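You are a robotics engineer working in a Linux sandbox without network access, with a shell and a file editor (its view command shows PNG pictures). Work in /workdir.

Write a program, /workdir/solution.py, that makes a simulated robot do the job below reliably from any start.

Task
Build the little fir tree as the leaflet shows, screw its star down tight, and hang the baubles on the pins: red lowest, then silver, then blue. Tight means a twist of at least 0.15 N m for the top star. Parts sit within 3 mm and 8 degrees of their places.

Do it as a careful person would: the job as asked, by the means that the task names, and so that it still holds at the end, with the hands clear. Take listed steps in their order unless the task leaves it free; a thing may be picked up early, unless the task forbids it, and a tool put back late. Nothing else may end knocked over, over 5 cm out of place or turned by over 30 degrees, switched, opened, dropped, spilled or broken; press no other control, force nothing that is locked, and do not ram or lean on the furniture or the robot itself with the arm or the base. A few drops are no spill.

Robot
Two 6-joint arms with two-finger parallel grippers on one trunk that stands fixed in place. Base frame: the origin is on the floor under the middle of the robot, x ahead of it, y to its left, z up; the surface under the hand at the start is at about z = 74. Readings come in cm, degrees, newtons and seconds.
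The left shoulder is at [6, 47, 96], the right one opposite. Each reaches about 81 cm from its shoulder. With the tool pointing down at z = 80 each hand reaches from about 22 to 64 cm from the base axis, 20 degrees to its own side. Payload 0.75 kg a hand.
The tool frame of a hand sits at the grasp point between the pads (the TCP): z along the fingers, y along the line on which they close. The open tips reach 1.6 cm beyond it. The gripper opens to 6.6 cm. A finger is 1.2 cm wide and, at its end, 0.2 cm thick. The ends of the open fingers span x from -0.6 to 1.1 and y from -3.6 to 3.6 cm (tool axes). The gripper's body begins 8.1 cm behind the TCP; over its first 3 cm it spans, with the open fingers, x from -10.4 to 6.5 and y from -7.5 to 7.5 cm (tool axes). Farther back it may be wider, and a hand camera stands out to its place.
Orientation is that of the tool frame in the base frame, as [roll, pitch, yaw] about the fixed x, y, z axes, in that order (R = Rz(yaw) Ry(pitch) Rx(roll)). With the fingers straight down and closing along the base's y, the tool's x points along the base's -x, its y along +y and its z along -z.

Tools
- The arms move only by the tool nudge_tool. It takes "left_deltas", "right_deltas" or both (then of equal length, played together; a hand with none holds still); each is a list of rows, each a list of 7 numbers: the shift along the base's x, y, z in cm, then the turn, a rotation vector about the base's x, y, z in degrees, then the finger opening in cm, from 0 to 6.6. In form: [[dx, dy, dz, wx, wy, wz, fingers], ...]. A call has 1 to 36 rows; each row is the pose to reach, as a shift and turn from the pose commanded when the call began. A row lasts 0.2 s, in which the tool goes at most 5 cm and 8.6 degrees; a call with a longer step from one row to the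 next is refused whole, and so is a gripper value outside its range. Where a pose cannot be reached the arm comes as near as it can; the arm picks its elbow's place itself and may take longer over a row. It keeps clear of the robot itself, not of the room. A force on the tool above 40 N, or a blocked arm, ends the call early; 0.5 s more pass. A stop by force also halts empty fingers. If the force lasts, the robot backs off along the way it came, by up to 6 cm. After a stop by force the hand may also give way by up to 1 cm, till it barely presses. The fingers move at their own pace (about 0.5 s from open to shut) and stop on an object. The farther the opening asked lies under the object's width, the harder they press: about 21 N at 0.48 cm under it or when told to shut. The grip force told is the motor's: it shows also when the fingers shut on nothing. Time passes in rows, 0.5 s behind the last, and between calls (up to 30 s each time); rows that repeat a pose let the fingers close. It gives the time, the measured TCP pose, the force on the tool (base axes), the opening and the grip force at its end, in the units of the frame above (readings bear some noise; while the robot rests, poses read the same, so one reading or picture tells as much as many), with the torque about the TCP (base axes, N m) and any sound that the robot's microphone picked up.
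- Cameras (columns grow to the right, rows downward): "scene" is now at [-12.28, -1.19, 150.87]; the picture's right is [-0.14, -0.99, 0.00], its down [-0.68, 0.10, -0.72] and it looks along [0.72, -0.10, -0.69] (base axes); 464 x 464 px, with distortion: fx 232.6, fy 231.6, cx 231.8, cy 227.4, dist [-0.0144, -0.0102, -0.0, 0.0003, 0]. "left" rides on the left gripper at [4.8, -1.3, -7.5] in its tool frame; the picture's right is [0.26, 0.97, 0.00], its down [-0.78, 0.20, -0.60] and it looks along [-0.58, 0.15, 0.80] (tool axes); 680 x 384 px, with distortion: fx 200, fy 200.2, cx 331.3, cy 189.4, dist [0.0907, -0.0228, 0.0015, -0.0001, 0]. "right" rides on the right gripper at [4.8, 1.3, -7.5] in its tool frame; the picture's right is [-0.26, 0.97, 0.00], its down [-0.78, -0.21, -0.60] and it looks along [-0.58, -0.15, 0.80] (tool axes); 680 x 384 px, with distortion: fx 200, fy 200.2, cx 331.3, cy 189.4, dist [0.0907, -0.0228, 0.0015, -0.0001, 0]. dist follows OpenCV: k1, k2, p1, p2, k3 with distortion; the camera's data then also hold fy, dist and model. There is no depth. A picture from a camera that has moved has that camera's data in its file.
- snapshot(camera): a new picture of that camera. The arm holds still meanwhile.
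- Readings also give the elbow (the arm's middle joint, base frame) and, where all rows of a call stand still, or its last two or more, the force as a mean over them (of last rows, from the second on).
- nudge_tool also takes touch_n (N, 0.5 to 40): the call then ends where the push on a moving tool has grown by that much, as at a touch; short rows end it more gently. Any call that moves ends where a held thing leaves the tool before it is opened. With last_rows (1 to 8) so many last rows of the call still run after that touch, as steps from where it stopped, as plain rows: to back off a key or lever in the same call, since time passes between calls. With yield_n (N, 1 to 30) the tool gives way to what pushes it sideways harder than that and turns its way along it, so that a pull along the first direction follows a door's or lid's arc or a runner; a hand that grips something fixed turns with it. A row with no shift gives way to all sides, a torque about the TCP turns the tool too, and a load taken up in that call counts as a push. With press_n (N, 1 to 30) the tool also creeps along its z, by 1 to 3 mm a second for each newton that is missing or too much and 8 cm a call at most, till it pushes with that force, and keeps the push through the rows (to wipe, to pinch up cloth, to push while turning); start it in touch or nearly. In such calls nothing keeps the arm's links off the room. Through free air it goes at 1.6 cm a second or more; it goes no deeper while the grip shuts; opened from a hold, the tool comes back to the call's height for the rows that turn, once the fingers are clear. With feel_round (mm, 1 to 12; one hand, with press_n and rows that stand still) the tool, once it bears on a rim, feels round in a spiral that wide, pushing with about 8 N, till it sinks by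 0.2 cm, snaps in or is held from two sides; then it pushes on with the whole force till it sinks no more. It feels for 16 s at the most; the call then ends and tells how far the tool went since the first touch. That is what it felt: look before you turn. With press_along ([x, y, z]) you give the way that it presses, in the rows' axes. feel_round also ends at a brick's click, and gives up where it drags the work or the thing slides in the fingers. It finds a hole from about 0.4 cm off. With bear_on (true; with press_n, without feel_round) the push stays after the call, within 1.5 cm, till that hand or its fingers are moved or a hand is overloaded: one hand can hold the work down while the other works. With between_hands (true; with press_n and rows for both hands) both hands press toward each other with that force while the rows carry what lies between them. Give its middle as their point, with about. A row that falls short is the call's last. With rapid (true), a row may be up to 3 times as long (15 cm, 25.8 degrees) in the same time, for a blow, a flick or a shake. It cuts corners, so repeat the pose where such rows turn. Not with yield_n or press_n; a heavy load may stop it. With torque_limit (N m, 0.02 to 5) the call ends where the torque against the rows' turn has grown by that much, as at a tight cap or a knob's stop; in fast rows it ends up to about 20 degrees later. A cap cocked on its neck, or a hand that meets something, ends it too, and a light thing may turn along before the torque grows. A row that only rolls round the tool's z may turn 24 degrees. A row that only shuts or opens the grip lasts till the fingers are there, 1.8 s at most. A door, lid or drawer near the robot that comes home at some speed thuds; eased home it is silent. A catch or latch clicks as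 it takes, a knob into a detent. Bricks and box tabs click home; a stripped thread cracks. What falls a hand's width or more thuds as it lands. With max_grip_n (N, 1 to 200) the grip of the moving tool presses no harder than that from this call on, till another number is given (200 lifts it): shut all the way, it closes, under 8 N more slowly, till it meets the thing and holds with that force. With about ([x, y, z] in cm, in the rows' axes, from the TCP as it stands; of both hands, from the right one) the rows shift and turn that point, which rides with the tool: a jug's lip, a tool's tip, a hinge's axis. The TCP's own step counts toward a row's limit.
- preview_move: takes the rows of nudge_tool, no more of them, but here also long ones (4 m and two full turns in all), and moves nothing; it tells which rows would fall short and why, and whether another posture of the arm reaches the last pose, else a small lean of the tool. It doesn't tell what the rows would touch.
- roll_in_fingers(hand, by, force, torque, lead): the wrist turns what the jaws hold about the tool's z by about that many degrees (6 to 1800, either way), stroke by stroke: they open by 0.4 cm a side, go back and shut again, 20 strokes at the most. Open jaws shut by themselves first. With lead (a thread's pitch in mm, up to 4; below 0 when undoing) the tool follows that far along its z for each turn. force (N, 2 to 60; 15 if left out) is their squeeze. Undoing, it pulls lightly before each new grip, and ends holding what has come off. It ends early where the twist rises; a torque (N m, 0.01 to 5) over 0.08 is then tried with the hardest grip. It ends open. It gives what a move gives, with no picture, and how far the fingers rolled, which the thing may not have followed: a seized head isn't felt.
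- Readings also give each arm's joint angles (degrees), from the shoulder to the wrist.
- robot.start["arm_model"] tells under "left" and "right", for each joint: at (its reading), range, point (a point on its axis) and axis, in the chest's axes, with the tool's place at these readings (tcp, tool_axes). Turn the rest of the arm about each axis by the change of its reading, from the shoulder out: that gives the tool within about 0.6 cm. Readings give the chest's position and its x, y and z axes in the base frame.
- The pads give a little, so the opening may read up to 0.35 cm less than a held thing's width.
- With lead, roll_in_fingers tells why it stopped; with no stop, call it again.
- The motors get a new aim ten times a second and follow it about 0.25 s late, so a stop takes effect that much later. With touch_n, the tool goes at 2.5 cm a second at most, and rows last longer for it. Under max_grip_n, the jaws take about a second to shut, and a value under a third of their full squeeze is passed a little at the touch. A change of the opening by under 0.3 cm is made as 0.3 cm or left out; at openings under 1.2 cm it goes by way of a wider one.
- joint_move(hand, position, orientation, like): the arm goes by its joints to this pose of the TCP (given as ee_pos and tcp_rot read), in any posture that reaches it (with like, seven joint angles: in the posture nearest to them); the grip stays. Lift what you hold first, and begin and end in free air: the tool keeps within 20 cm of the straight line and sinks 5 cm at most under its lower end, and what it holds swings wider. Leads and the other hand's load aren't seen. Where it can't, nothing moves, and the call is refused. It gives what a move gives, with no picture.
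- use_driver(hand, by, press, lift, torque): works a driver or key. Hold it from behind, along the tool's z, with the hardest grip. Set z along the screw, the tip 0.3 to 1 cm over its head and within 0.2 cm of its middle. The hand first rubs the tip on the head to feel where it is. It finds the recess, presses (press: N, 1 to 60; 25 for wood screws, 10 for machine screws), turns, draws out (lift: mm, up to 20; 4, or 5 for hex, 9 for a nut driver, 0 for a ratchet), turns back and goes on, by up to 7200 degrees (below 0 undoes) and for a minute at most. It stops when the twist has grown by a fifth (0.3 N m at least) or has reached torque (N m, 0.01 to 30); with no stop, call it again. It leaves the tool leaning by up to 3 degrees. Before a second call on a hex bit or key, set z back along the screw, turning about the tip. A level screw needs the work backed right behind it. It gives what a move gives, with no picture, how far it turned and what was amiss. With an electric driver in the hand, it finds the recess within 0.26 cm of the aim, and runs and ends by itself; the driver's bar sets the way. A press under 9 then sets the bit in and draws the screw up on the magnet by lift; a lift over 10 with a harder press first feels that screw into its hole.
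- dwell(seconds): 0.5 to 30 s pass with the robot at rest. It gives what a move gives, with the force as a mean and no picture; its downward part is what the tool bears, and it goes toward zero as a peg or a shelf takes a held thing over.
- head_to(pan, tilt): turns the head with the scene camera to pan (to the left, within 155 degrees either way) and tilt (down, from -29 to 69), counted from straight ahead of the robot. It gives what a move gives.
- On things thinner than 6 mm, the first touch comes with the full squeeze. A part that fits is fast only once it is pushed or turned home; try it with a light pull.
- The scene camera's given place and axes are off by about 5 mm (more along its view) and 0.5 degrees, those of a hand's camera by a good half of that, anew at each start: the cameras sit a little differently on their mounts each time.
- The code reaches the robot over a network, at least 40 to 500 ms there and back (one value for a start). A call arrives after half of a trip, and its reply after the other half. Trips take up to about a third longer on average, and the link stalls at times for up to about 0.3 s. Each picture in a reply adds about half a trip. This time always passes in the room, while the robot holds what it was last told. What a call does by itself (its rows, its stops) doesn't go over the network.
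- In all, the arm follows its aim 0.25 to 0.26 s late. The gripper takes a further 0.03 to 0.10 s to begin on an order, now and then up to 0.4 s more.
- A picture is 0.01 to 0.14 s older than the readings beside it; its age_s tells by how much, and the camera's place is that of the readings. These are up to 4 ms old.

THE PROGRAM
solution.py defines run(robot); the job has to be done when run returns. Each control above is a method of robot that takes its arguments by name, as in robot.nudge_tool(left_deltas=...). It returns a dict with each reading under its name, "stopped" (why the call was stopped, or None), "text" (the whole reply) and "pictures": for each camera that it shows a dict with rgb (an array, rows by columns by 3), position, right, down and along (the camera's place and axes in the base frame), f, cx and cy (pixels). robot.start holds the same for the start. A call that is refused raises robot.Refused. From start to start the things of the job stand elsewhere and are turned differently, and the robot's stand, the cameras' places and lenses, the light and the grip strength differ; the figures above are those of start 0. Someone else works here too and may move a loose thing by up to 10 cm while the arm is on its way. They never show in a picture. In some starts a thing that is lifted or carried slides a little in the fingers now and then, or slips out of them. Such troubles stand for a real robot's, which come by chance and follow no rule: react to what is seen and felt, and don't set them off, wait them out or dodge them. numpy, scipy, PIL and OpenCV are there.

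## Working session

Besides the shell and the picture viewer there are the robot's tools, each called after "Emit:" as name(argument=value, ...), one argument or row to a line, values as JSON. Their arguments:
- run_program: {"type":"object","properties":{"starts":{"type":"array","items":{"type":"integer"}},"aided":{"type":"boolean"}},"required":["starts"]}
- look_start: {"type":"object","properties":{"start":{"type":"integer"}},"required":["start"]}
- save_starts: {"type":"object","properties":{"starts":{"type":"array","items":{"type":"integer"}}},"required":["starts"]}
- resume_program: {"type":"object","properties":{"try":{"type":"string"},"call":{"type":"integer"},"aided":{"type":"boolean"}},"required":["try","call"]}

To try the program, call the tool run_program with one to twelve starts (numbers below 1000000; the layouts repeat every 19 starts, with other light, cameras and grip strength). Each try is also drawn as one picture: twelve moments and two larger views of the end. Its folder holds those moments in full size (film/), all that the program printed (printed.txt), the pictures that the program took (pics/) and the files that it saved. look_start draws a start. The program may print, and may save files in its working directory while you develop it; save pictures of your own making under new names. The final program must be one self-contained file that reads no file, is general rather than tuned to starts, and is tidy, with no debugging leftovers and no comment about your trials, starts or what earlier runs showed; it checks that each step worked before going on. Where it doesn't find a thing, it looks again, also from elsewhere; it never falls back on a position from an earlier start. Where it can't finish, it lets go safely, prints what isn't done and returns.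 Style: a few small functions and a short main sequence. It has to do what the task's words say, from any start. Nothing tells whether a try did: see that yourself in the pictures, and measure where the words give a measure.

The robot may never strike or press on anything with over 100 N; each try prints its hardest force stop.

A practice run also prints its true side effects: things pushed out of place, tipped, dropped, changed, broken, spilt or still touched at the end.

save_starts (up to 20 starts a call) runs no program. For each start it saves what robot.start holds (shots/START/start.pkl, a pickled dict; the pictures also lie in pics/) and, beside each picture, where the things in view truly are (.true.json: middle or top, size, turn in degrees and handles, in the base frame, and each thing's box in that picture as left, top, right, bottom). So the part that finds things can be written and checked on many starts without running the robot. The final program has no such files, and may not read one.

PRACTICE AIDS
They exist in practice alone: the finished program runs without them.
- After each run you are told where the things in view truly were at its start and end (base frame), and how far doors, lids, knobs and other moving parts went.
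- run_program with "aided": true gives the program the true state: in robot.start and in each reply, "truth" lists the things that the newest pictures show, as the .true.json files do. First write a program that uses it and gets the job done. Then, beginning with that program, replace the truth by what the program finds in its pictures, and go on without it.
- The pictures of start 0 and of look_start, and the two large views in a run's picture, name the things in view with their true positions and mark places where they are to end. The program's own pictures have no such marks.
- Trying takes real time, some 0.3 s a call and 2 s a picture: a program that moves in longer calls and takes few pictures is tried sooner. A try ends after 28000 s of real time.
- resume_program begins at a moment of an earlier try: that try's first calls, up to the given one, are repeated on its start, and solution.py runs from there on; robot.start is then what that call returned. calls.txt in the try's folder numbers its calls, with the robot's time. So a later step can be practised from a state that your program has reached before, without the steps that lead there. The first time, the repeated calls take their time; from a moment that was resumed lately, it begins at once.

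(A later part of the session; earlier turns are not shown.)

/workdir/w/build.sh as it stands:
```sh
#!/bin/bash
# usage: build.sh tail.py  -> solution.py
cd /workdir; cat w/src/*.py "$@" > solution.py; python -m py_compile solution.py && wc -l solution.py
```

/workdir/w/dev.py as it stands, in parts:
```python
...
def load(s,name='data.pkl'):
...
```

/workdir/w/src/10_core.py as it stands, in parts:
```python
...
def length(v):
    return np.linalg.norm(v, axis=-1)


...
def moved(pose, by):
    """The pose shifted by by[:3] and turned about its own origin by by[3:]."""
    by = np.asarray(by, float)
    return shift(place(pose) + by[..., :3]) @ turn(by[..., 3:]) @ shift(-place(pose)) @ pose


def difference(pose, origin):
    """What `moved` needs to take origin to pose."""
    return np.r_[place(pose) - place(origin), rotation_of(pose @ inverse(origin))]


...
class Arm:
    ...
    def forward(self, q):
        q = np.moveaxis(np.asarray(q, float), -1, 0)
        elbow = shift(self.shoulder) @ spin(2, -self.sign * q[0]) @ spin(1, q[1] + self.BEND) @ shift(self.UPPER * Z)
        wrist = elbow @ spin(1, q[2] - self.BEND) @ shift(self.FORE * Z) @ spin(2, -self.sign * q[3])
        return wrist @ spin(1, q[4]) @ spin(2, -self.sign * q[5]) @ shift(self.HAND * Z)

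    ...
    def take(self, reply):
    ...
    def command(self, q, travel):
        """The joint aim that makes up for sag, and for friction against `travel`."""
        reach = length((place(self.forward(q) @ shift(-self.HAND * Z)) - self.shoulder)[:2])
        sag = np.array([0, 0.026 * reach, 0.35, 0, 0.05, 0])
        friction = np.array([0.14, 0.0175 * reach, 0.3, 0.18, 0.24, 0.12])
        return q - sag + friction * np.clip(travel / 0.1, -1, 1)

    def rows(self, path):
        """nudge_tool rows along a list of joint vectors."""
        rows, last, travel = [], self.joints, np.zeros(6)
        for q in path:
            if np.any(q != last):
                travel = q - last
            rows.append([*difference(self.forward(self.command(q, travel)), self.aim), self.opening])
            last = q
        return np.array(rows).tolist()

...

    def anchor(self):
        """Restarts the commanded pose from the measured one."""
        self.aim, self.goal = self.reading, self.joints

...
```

Emit:
run_program(
  starts=[0,1,2,3,4,5,6,7,8,9],
  aided=true,
)

```text
start 0: the program crashed; ended at 229 s after 135 calls; force stops 0; side effects: none; picture: runs/013_start0/film.png
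truly, at the start (base frame, cm): tree stand middle [47.2, -7.3, 83.9], turned 31.0 degrees; trunk sleeve middle [62.6, -40.8, 75.5], turned 83.0 degrees; longest bough middle [44.3, 21.5, 76.2], turned -83.0 degrees; spacer bead middle [49.8, -23.8, 75.7], turned 79.0 degrees; long bough middle [57.0, 25.8, 76.0], turned 99.0 degrees; spacer bead middle [58.4, -28.5, 75.7], turned 58.0 degrees; medium bough middle [38.8, 20.9, 76.2], turned -83.0 degrees; spacer bead middle [47.6, -34.5, 75.7], turned -121.0 degrees; short bough middle [49.7, 22.2, 76.1], turned -83.0 degrees; spacer bead middle [53.0, -30.8, 75.7], turned -49.0 degrees; shortest bough middle [33.3, 20.3, 76.1], turned -83.0 degrees; red ring bauble middle [58.2, -48.4, 77.1], turned 153.0 degrees; red ring bauble middle [47.5, -29.3, 75.7], turned -11.0 degrees; silver ring bauble middle [29.8, -40.2, 77.1], turned -146.0 degrees; silver ring bauble middle [38.2, -23.4, 77.1], turned 7.0 degrees; blue ring bauble middle [36.5, -38.3, 76.3], turned 104.0 degrees
truly, at the end (base frame, cm): tree stand middle [47.2, -7.3, 83.9], turned 31.0 degrees; trunk sleeve middle [62.6, -40.8, 75.5], turned 83.0 degrees; longest bough middle [44.3, 21.5, 76.2], turned -83.0 degrees; spacer bead middle [49.8, -23.8, 75.7], turned 79.0 degrees; long bough middle [57.0, 25.8, 76.0], turned 99.0 degrees; spacer bead middle [58.4, -28.5, 75.7], turned 58.0 degrees; medium bough middle [38.8, 20.9, 76.2], turned -83.0 degrees; spacer bead middle [47.6, -34.5, 75.7], turned -121.0 degrees; short bough middle [49.7, 22.2, 76.1], turned -83.0 degrees; spacer bead middle [53.0, -30.8, 75.7], turned -49.0 degrees; shortest bough middle [33.3, 20.3, 76.1], turned -83.0 degrees; red ring bauble middle [58.2, -48.4, 77.1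], turned 153.0 degrees; red ring bauble middle [47.5, -29.3, 75.7], turned -11.0 degrees; silver ring bauble middle [29.8, -40.2, 77.1], turned -146.0 degrees; silver ring bauble middle [38.2, -23.4, 77.1], turned 7.0 degrees; blue ring bauble middle [36.5, -38.3, 76.3], turned 104.0 degrees
4926 med 0.036
Traceback (most recent call last):
  File "solution.py", line 463, in run
    for a in arms: go(a,park(a))
                   ~~^^^^^^^^^^^
  File "solution.py", line 426, in go
    why=a.follow(np.r_[best[1],best[1][-1:]])
  File "solution.py", line 204, in follow
    reply = self.robot.nudge_tool(**{self.side + '_deltas': rows}, **options)
Refused: row 1 steps farther than a row can; nothing moved

start 1: the program ran to its end; ended at 234 s after 129 calls; force stops 0; side effects: none; picture: runs/013_start1/film.png
truly, at the start (base frame, cm): tree stand middle [43.0, 5.2, 83.9], turned -147.0 degrees; trunk sleeve middle [60.7, -26.6, 75.7], turned -78.0 degrees; longest bough middle [43.1, 34.6, 76.2], turned -92.0 degrees; spacer bead middle [52.1, -30.5, 75.7], turned -116.0 degrees; long bough middle [54.1, 34.2, 76.2], turned -92.0 degrees; spacer bead middle [31.4, -22.2, 75.7], turned -89.0 degrees; medium bough middle [37.6, 34.8, 76.2], turned -92.0 degrees; spacer bead middle [50.1, -38.6, 75.7], turned -147.0 degrees; short bough middle [48.6, 34.4, 76.1], turned -92.0 degrees; spacer bead middle [43.2, -39.3, 75.7], turned 41.0 degrees; shortest bough middle [32.1, 35.0, 76.1], turned -92.0 degrees; red ring bauble middle [52.5, -12.9, 75.0], turned 136.0 degrees; red ring bauble middle [30.1, -31.1, 77.1], turned -16.0 degrees; silver ring bauble middle [36.7, -18.1, 77.1], turned 93.0 degrees; silver ring bauble middle [36.0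, -42.7, 77.1], turned 73.0 degrees; blue ring bauble middle [36.3, -36.9, 76.5], turned 152.0 degrees
truly, at the end (base frame, cm): tree stand middle [43.0, 5.2, 83.9], turned -147.0 degrees; trunk sleeve middle [60.7, -26.6, 75.7], turned -78.0 degrees; longest bough middle [43.1, 34.6, 76.2], turned -92.0 degrees; spacer bead middle [52.1, -30.5, 75.7], turned -116.0 degrees; long bough middle [54.1, 34.2, 76.2], turned -92.0 degrees; spacer bead middle [31.4, -22.2, 75.7], turned -89.0 degrees; medium bough middle [37.6, 34.8, 76.2], turned -92.0 degrees; spacer bead middle [50.1, -38.6, 75.7], turned -147.0 degrees; short bough middle [48.6, 34.4, 76.1], turned -92.0 degrees; spacer bead middle [43.2, -39.3, 75.7], turned 41.0 degrees; shortest bough middle [32.1, 35.0, 76.1], turned -92.0 degrees; red ring bauble middle [52.5, -12.9, 75.0], turned 136.0 degrees; red ring bauble middle [30.1, -31.1, 77.1], turned -16.0 degrees; silver ring bauble middle [36.7, -18.1, 77.1], turned 93.0 degrees; silver ring bauble middle [36.0, -42.7, 77.1], turned 73.0 degrees; blue ring bauble middle [36.3, -36.9, 76.5], turned 152.0 degrees
3989 med 0.034

start 2: the program ran to its end; ended at 245 s after 135 calls; force stops 0; side effects: none; picture: runs/013_start2/film.png
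truly, at the start (base frame, cm): tree stand middle [36.2, 5.9, 83.9], turned 58.0 degrees; trunk sleeve middle [57.8, -18.1, 75.8], turned 85.0 degrees; longest bough middle [43.5, 30.8, 76.2], turned -84.0 degrees; spacer bead middle [45.3, -26.8, 75.7], turned -159.0 degrees; long bough middle [54.4, 32.0, 76.2], turned -84.0 degrees; spacer bead middle [44.8, -43.0, 75.7], turned 101.0 degrees; medium bough middle [38.0, 30.2, 76.2], turned -84.0 degrees; spacer bead middle [38.4, -25.4, 75.7], turned 132.0 degrees; short bough middle [48.9, 31.4, 76.1], turned -84.0 degrees; spacer bead middle [60.5, -44.4, 75.3], turned -90.0 degrees; shortest bough middle [32.5, 29.6, 76.1], turned -84.0 degrees; red ring bauble middle [31.8, -26.7, 77.1], turned 38.0 degrees; red ring bauble middle [49.2, -13.9, 75.0], turned -133.0 degrees; silver ring bauble middle [64.1, -37.6, 74.9], turned -177.0 degrees; silver ring bauble middle [41.9, -18.8, 77.1], turned 23.0 degrees; blue ring bauble middle [30.1, -31.6, 77.1], turned -150.0 degrees
truly, at the end (base frame, cm): tree stand middle [36.2, 5.9, 83.9], turned 58.0 degrees; trunk sleeve middle [57.8, -18.1, 75.8], turned 85.0 degrees; longest bough middle [43.5, 30.8, 76.2], turned -84.0 degrees; spacer bead middle [45.3, -26.8, 75.7], turned -159.0 degrees; long bough middle [54.4, 32.0, 76.2], turned -84.0 degrees; spacer bead middle [44.8, -43.0, 75.7], turned 101.0 degrees; medium bough middle [38.0, 30.2, 76.2], turned -84.0 degrees; spacer bead middle [38.4, -25.4, 75.7], turned 132.0 degrees; short bough middle [48.9, 31.4, 76.1], turned -84.0 degrees; shortest bough middle [32.5, 29.6, 76.1], turned -84.0 degrees; red ring bauble middle [31.8, -26.7, 77.1], turned 38.0 degrees; red ring bauble middle [49.2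, -13.9, 75.0], turned -133.0 degrees; silver ring bauble middle [64.1, -37.6, 74.9], turned -177.0 degrees; silver ring bauble middle [41.9, -18.8, 77.1], turned 23.0 degrees; blue ring bauble middle [30.1, -31.6, 77.1], turned -150.0 degrees; blue ring bauble middle [33.0, -39.3, 77.1], turned -73.0 degrees
4124 med 0.038

start 3: the program ran to its end; ended at 250 s after 129 calls; force stops 0; side effects: none; picture: runs/013_start3/film.png
truly, at the start (base frame, cm): tree stand middle [43.0, 9.9, 83.9], turned 0.0 degrees; trunk sleeve middle [40.1, -5.1, 75.5], turned -5.0 degrees; longest bough middle [42.7, 35.2, 76.2], turned -99.0 degrees; spacer bead middle [47.4, -28.6, 75.7], turned -70.0 degrees; long bough middle [53.5, 33.4, 76.2], turned -99.0 degrees; spacer bead middle [44.9, -13.6, 75.7], turned 85.0 degrees; medium bough middle [38.8, 43.2, 76.0], turned 86.0 degrees; spacer bead middle [29.8, -27.3, 75.7], turned 150.0 degrees; short bough middle [48.1, 34.3, 76.1], turned -99.0 degrees; spacer bead middle [31.6, -34.9, 75.3], turned 7.0 degrees; shortest bough middle [31.8, 36.9, 76.1], turned -99.0 degrees; red ring bauble middle [29.8, -18.4, 77.1], turned 149.0 degrees; red ring bauble middle [51.6, -33.8, 77.1], turned 177.0 degrees; silver ring bauble middle [37.9, -34.0, 77.1], turned -49.0 degrees; silver ring bauble middle [46.3, -33.1, 77.1], turned -8.0 degrees; blue ring bauble middle [59.5, -21.2, 77.1], turned -180.0 degrees
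truly, at the end (base frame, cm): tree stand middle [43.0, 9.9, 83.9], turned 0.0 degrees; trunk sleeve middle [40.1, -5.1, 75.5], turned -5.0 degrees; longest bough middle [42.7, 35.2, 76.2], turned -99.0 degrees; spacer bead middle [47.4, -28.6, 75.7], turned -70.0 degrees; long bough middle [53.5, 33.4, 76.2], turned -99.0 degrees; spacer bead middle [44.9, -13.6, 75.7], turned 85.0 degrees; medium bough middle [38.8, 43.2, 76.0], turned 86.0 degrees; spacer bead middle [29.8, -27.3, 75.7], turned 150.0 degrees; short bough middle [48.1, 34.3, 76.1], turned -99.0 degrees; spacer bead middle [31.6, -34.9, 75.3], turned 7.0 degrees; shortest bough middle [31.8, 36.9, 76.1], turned -99.0 degrees; red ring bauble middle [29.8, -18.4, 77.1], turned 149.0 degrees; red ring bauble middle [51.6, -33.8, 77.1], turned 177.0 degrees; silver ring bauble middle [37.9, -34.0, 77.1], turned -49.0 degrees; silver ring bauble middle [46.3, -33.1, 77.1], turned -8.0 degrees; blue ring bauble middle [59.5, -21.2, 77.1], turned -180.0 degrees
4527 med 0.037

start 4: the program ran to its end; ended at 286 s after 137 calls; force stops 0; side effects: none; picture: runs/013_start4/film.png
truly, at the start (base frame, cm): tree stand middle [44.6, 9.4, 83.9], turned 158.0 degrees; trunk sleeve middle [55.6, -16.8, 76.1], turned -11.0 degrees; longest bough middle [46.4, 33.6, 76.2], turned -93.0 degrees; spacer bead middle [43.6, -11.5, 75.3], turned 118.0 degrees; long bough middle [60.9, 31.3, 75.4], turned -92.0 degrees; spacer bead middle [57.6, -30.7, 75.7], turned 48.0 degrees; medium bough middle [41.0, 41.1, 76.0], turned 85.0 degrees; short bough middle [51.9, 33.4, 76.1], turned -93.0 degrees; spacer bead middle [59.3, -38.3, 75.7], turned -88.0 degrees; shortest bough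 middle [35.4, 34.2, 76.1], turned -93.0 degrees; red ring bauble middle [29.6, -35.8, 74.9], turned 82.0 degrees; red ring bauble middle [52.3, -20.3, 75.7], turned 175.0 degrees; silver ring bauble middle [39.5, -24.5, 77.5], turned -76.0 degrees; blue ring bauble middle [39.8, -36.2, 77.1], turned 19.0 degrees; blue ring bauble middle [45.0, -33.3, 77.1], turned -105.0 degrees; top star middle [62.5, -22.1, 75.7], turned -93.0 degrees
truly, at the end (base frame, cm): tree stand middle [44.6, 9.4, 83.9], turned 158.0 degrees; trunk sleeve middle [55.6, -16.8, 76.1], turned -11.0 degrees; longest bough middle [46.4, 33.6, 76.2], turned -93.0 degrees; spacer bead middle [43.6, -11.5, 75.3], turned 118.0 degrees; long bough middle [60.9, 31.3, 75.4], turned -92.0 degrees; spacer bead middle [57.6, -30.7, 75.7], turned 48.0 degrees; medium bough middle [41.0, 41.1, 76.0], turned 85.0 degrees; spacer bead middle [66.1, -28.5, 75.2], turned -89.0 degrees; short bough middle [51.9, 33.4, 76.1], turned -93.0 degrees; spacer bead middle [59.3, -38.3, 75.7], turned -88.0 degrees; shortest bough middle [35.4, 34.2, 76.1], turned -93.0 degrees; red ring bauble middle [29.6, -35.8, 74.9], turned 82.0 degrees; red ring bauble middle [52.3, -20.3, 75.7], turned 175.0 degrees; silver ring bauble middle [39.5, -24.5, 77.5], turned -76.0 degrees; silver ring bauble middle [63.3, -34.3, 77.1], turned 7.0 degrees; blue ring bauble middle [39.8, -36.2, 77.1], turned 19.0 degrees
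3888 med 0.035

start 5: the program crashed; ended at 245 s after 120 calls; force stops 0; side effects: none; picture: runs/013_start5/film.png
truly, at the start (base frame, cm): tree stand middle [44.6, 3.1, 83.9], turned 85.0 degrees; trunk sleeve middle [31.3, -33.3, 76.1], turned -1.0 degrees; longest bough middle [43.2, 33.0, 76.2], turned -90.0 degrees; spacer bead middle [53.2, -31.0, 75.7], turned -14.0 degrees; long bough middle [58.8, 36.9, 75.3], turned 69.0 degrees; spacer bead middle [57.9, -44.7, 75.7], turned -53.0 degrees; medium bough middle [37.7, 33.0, 76.2], turned -90.0 degrees; spacer bead middle [45.7, -44.7, 75.7], turned -60.0 degrees; short bough middle [48.7, 33.0, 76.1], turned -90.0 degrees; spacer bead middle [51.9, -37.5, 75.7], turned -98.0 degrees; shortest bough middle [32.2, 33.0, 76.1], turned -90.0 degrees; red ring bauble middle [65.0, -34.3, 74.9], turned -8.0 degrees; red ring bauble middle [45.6, -37.3, 77.1], turned 31.0 degrees; silver ring bauble middle [54.2, -24.7, 77.1], turned 13.0 degrees; silver ring bauble middle [64.7, -26.4, 75.1], turned 93.0 degrees; blue ring bauble middle [39.5, -25.8, 76.1], turned 88.0 degrees
truly, at the end (base frame, cm): tree stand middle [44.6, 3.1, 83.9], turned 85.0 degrees; trunk sleeve middle [31.3, -33.3, 76.1], turned -1.0 degrees; longest bough middle [43.2, 33.0, 76.2], turned -90.0 degrees; spacer bead middle [53.2, -31.0, 75.7], turned -14.0 degrees; long bough middle [58.8, 36.9, 75.3], turned 69.0 degrees; spacer bead middle [57.9, -44.7, 75.7], turned -53.0 degrees; medium bough middle [37.7, 33.0, 76.2], turned -90.0 degrees; spacer bead middle [45.7, -44.7, 75.7], turned -60.0 degrees; short bough middle [48.7, 33.0, 76.1], turned -90.0 degrees; spacer bead middle [51.9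, -37.5, 75.7], turned -98.0 degrees; shortest bough middle [32.2, 33.0, 76.1], turned -90.0 degrees; red ring bauble middle [65.0, -34.3, 74.9], turned -8.0 degrees; red ring bauble middle [45.6, -37.3, 77.1], turned 31.0 degrees; silver ring bauble middle [54.2, -24.7, 77.1], turned 13.0 degrees; silver ring bauble middle [64.7, -26.4, 75.1], turned 93.0 degrees; blue ring bauble middle [39.5, -25.8, 76.1], turned 88.0 degrees
6487 med 0.038
Traceback (most recent call last):
  File "solution.py", line 461, in run
    go(a,T); snap(a,t['name']); break
    ~~^^^^^
  File "solution.py", line 426, in go
    why=a.follow(np.r_[best[1],best[1][-1:]])
  File "solution.py", line 204, in follow
    reply = self.robot.nudge_tool(**{self.side + '_deltas': rows}, **options)
Refused: row 1 steps farther than a row can; nothing moved

start 6: the program ran to its end; ended at 235 s after 131 calls; force stops 0; side effects: none; picture: runs/013_start6/film.png
truly, at the start (base frame, cm): tree stand middle [49.3, 3.6, 83.9], turned 36.0 degrees; trunk sleeve middle [48.5, -42.4, 76.1], turned -132.0 degrees; longest bough middle [44.0, 34.3, 76.2], turned -89.0 degrees; spacer bead middle [39.6, -48.2, 74.9], turned 121.0 degrees; long bough middle [59.8, 39.7, 75.1], turned -88.0 degrees; spacer bead middle [37.1, -19.1, 75.7], turned -26.0 degrees; medium bough middle [38.5, 34.2, 76.2], turned -89.0 degrees; spacer bead middle [27.5, -15.3, 74.9], turned -130.0 degrees; short bough middle [49.5, 34.3, 76.1], turned -89.0 degrees; spacer bead middle [58.7, -24.9, 75.7], turned 162.0 degrees; shortest bough middle [33.0, 34.1, 76.1], turned -89.0 degrees; red ring bauble middle [36.2, -30.2, 76.1], turned -95.0 degrees; red ring bauble middle [44.2, -29.5, 77.1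], turned -90.0 degrees; silver ring bauble middle [26.3, -23.6, 74.9], turned 6.0 degrees; silver ring bauble middle [48.9, -35.6, 77.1], turned -47.0 degrees; blue ring bauble middle [30.4, -30.6, 77.1], turned -135.0 degrees
truly, at the end (base frame, cm): tree stand middle [49.3, 3.6, 83.9], turned 36.0 degrees; trunk sleeve middle [48.5, -42.4, 76.1], turned -132.0 degrees; longest bough middle [44.0, 34.3, 76.2], turned -89.0 degrees; spacer bead middle [39.6, -48.2, 74.9], turned 121.0 degrees; long bough middle [59.8, 39.7, 75.1], turned -88.0 degrees; spacer bead middle [37.1, -19.1, 75.7], turned -26.0 degrees; medium bough middle [38.5, 34.2, 76.2], turned -89.0 degrees; spacer bead middle [27.5, -15.3, 74.9], turned -130.0 degrees; short bough middle [49.5, 34.3, 76.1], turned -89.0 degrees; spacer bead middle [58.7, -24.9, 75.7], turned 162.0 degrees; shortest bough middle [33.0, 34.1, 76.1], turned -89.0 degrees; red ring bauble middle [36.2, -30.2, 76.1], turned -95.0 degrees; red ring bauble middle [44.2, -29.5, 77.1], turned -90.0 degrees; silver ring bauble middle [26.3, -23.6, 74.9], turned 6.0 degrees; silver ring bauble middle [48.9, -35.6, 77.1], turned -47.0 degrees; blue ring bauble middle [30.4, -30.6, 77.1], turned -135.0 degrees
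5691 med 0.036

start 7: the program ran to its end; ended at 234 s after 137 calls; force stops 0; side effects: none; picture: runs/013_start7/film.png
truly, at the start (base frame, cm): tree stand middle [50.0, -1.7, 83.9], turned -129.0 degrees; trunk sleeve middle [47.0, -18.0, 75.7], turned -107.0 degrees; longest bough middle [43.4, 33.9, 76.2], turned -92.0 degrees; spacer bead middle [28.5, -21.8, 75.7], turned 136.0 degrees; long bough middle [58.1, 41.6, 75.4], turned 91.0 degrees; spacer bead middle [53.2, -17.0, 75.3], turned -2.0 degrees; medium bough middle [37.9, 34.1, 76.2], turned -92.0 degrees; spacer bead middle [40.4, -21.1, 75.7], turned -56.0 degrees; short bough middle [48.9, 33.8, 76.1], turned -92.0 degrees; spacer bead middle [61.7, -28.4, 74.9], turned -145.0 degrees; shortest bough middle [32.4, 34.3, 76.1], turned -92.0 degrees; red ring bauble middle [37.1, -23.0, 76.2], turned -87.0 degrees; red ring bauble middle [48.4, -43.5, 77.1], turned -47.0 degrees; silver ring bauble middle [31.3, -41.9, 77.1], turned -11.0 degrees; silver ring bauble middle [62.8, -34.4, 74.9], turned -12.0 degrees; blue ring bauble middle [37.2, -27.9, 76.4], turned -91.0 degrees
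truly, at the end (base frame, cm): tree stand middle [50.0, -1.7, 83.9], turned -129.0 degrees; trunk sleeve middle [47.0, -18.0, 75.7], turned -107.0 degrees; longest bough middle [43.4, 33.9, 76.2], turned -92.0 degrees; spacer bead middle [28.5, -21.8, 75.7], turned 136.0 degrees; long bough middle [58.1, 41.6, 75.4], turned 91.0 degrees; spacer bead middle [53.2, -17.0, 75.3], turned -2.0 degrees; medium bough middle [37.9, 34.1, 76.2], turned -92.0 degrees; spacer bead middle [40.4, -21.1, 75.7], turned -56.0 degrees; short bough middle [48.9, 33.8, 76.1], turned -92.0 degrees; spacer bead middle [61.7, -28.4, 74.9], turned -145.0 degrees; shortest bough middle [32.4, 34.3, 76.1], turned -92.0 degrees; red ring bauble middle [37.1, -23.0, 76.2], turned -87.0 degrees; red ring bauble middle [48.4, -43.5, 77.1], turned -47.0 degrees; silver ring bauble middle [31.3, -41.9, 77.1], turned -11.0 degrees; silver ring bauble middle [62.8, -34.4, 74.9], turned -12.0 degrees; blue ring bauble middle [37.2, -27.9, 76.4], turned -91.0 degrees
6511 med 0.041

start 8: the program ran to its end; ended at 227 s after 131 calls; force stops 0; side effects: none; picture: runs/013_start8/film.png
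truly, at the start (base frame, cm): tree stand middle [46.7, -3.4, 83.9], turned -160.0 degrees; trunk sleeve middle [40.5, -43.4, 76.1], turned 99.0 degrees; longest bough middle [44.4, 31.9, 76.2], turned -84.0 degrees; spacer bead middle [52.9, -30.2, 75.7], turned 35.0 degrees; long bough middle [58.4, 38.5, 75.4], turned 113.0 degrees; spacer bead middle [57.3, -30.8, 75.7], turned -2.0 degrees; medium bough middle [38.9, 31.3, 76.2], turned -84.0 degrees; spacer bead middle [59.2, -21.4, 75.7], turned 77.0 degrees; short bough middle [49.9, 32.4, 76.1], turned -84.0 degrees; spacer bead middle [54.7, -15.4, 74.9], turned -79.0 degrees; shortest bough middle [33.5, 30.7, 76.1], turned -84.0 degrees; red ring bauble middle [47.8, -28.0, 75.7], turned -153.0 degrees; red ring bauble middle [35.0, -13.7, 75.1], turned 0.0 degrees; silver ring bauble middle [55.4, -40.5, 77.1], turned 147.0 degrees; silver ring bauble middle [44.3, -14.8, 75.0], turned -125.0 degrees; blue ring bauble middle [32.5, -44.2, 77.1], turned -15.0 degrees
truly, at the end (base frame, cm): tree stand middle [46.7, -3.4, 83.9], turned -160.0 degrees; trunk sleeve middle [40.5, -43.4, 76.1], turned 99.0 degrees; longest bough middle [44.4, 31.9, 76.2], turned -84.0 degrees; spacer bead middle [52.9, -30.2, 75.7], turned 35.0 degrees; long bough middle [58.4, 38.5, 75.4], turned 113.0 degrees; spacer bead middle [57.3, -30.8, 75.7], turned -2.0 degrees; medium bough middle [38.9, 31.3, 76.2], turned -84.0 degrees; spacer bead middle [59.2, -21.4, 75.7], turned 77.0 degrees; short bough middle [49.9, 32.4, 76.1], turned -84.0 degrees; spacer bead middle [54.7, -15.4, 74.9], turned -79.0 degrees; shortest bough middle [33.5, 30.7, 76.1], turned -84.0 degrees; red ring bauble middle [47.8, -28.0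, 75.7], turned -153.0 degrees; red ring bauble middle [35.0, -13.7, 75.1], turned 0.0 degrees; silver ring bauble middle [55.4, -40.5, 77.1], turned 147.0 degrees; silver ring bauble middle [44.3, -14.8, 75.0], turned -125.0 degrees; blue ring bauble middle [32.5, -44.2, 77.1], turned -15.0 degrees
5218 med 0.040

start 9: the program crashed; ended at 196 s after 116 calls; force stops 0; side effects: none; picture: runs/013_start9/film.png
truly, at the start (base frame, cm): tree stand middle [46.5, 0.8, 83.9], turned -23.0 degrees; trunk sleeve middle [44.0, -12.1, 76.1], turned 84.0 degrees; longest bough middle [47.2, 33.9, 76.2], turned -94.0 degrees; spacer bead middle [45.2, -32.6, 75.7], turned -1.0 degrees; long bough middle [59.4, 30.3, 76.2], turned -99.0 degrees; spacer bead middle [49.9, -30.0, 75.7], turned 113.0 degrees; medium bough middle [41.7, 34.3, 76.2], turned -94.0 degrees; spacer bead middle [61.0, -35.6, 75.7], turned -120.0 degrees; short bough middle [52.7, 33.5, 76.1], turned -94.0 degrees; spacer bead middle [53.1, -12.7, 75.7], turned -80.0 degrees; shortest bough middle [36.3, 34.7, 76.1], turned -94.0 degrees; red ring bauble middle [56.4, -24.3, 77.1], turned -107.0 degrees; red ring bauble middle [35.0, -21.9, 77.1], turned 41.0 degrees; silver ring bauble middle [61.6, -19.5, 77.1], turned 16.0 degrees; silver ring bauble middle [29.5, -35.4, 74.7], turned -25.0 degrees; blue ring bauble middle [70.6, -35.7, 74.9], turned 16.0 degrees
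truly, at the end (base frame, cm): tree stand middle [46.5, 0.8, 83.9], turned -23.0 degrees; trunk sleeve middle [44.0, -12.1, 76.1], turned 84.0 degrees; longest bough middle [47.2, 33.9, 76.2], turned -94.0 degrees; spacer bead middle [45.2, -32.6, 75.7], turned -1.0 degrees; long bough middle [59.4, 30.3, 76.2], turned -99.0 degrees; spacer bead middle [49.9, -30.0, 75.7], turned 113.0 degrees; medium bough middle [41.7, 34.3, 76.2], turned -94.0 degrees; spacer bead middle [61.0, -35.6, 75.7], turned -120.0 degrees; short bough middle [52.7, 33.5, 76.1], turned -94.0 degrees; spacer bead middle [53.1, -12.7, 75.7], turned -80.0 degrees; shortest bough middle [36.3, 34.7, 76.1], turned -94.0 degrees; red ring bauble middle [56.4, -24.3, 77.1], turned -107.0 degrees; red ring bauble middle [35.0, -21.9, 77.1], turned 41.0 degrees; silver ring bauble middle [61.6, -19.5, 77.1], turned 16.0 degrees; silver ring bauble middle [29.5, -35.4, 74.7], turned -25.0 degrees; blue ring bauble middle [70.6, -35.7, 74.9], turned 16.0 degrees
5421 med 0.043
Traceback (most recent call last):
  File "solution.py", line 461, in run
    go(a,T); snap(a,t['name']); break
    ~~^^^^^
  File "solution.py", line 426, in go
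    why=a.follow(np.r_[best[1],best[1][-1:]])
  File "solution.py", line 204, in follow
    reply = self.robot.nudge_tool(**{self.side + '_deltas': rows}, **options)
Refused: row 1 steps farther than a row can; nothing moved
```

```bash
cd /workdir && python - <<'EOF'
s=open('w/src/10_core.py').read()
old=s[s.index("    def rows(self"):s.index("    def anchor(self")]
new='''    def aims(self, path):
        """The poses to command, one a row, along a list of joint vectors."""
        aims, last, travel = [self.aim], self.joints, np.zeros(6)
        for q in path:
            if np.any(q != last):
                travel = q - last
            by = difference(self.forward(self.command(q, travel)), aims[-1])
            count = int(max(length(by[:3]) / 4.7, length(by[3:]) / 8.2)) + 1
            aims += [moved(aims[-1], by * (k + 1) / count) for k in range(count)]
            last = q
        return aims[1:]

    def follow(self, path, **options):
        """Runs along a list of joint vectors; returns why it stopped early, or None."""
        aims = self.aims(path)
        for first in range(0, len(aims), 36):
            piece = aims[first:first + 36]
            rows = [[*difference(aim, self.aim).tolist(), self.opening] for aim in piece]
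            reply = self.robot.nudge_tool(**{self.side + '_deltas': rows}, **options)
            self.take(reply)
            self.aim, self.goal = piece[-1], path[-1]
            if reply['stopped'] or f'{self.side} hand out of reach' in reply['text']:
                self.anchor()
                return reply['stopped'] or 'out of reach'
        return None

'''
s=s.replace(old,new)
open('w/src/10_core.py','w').write(s)
EOF
w/build.sh w/e2.py
```

```text
463 solution.py
```

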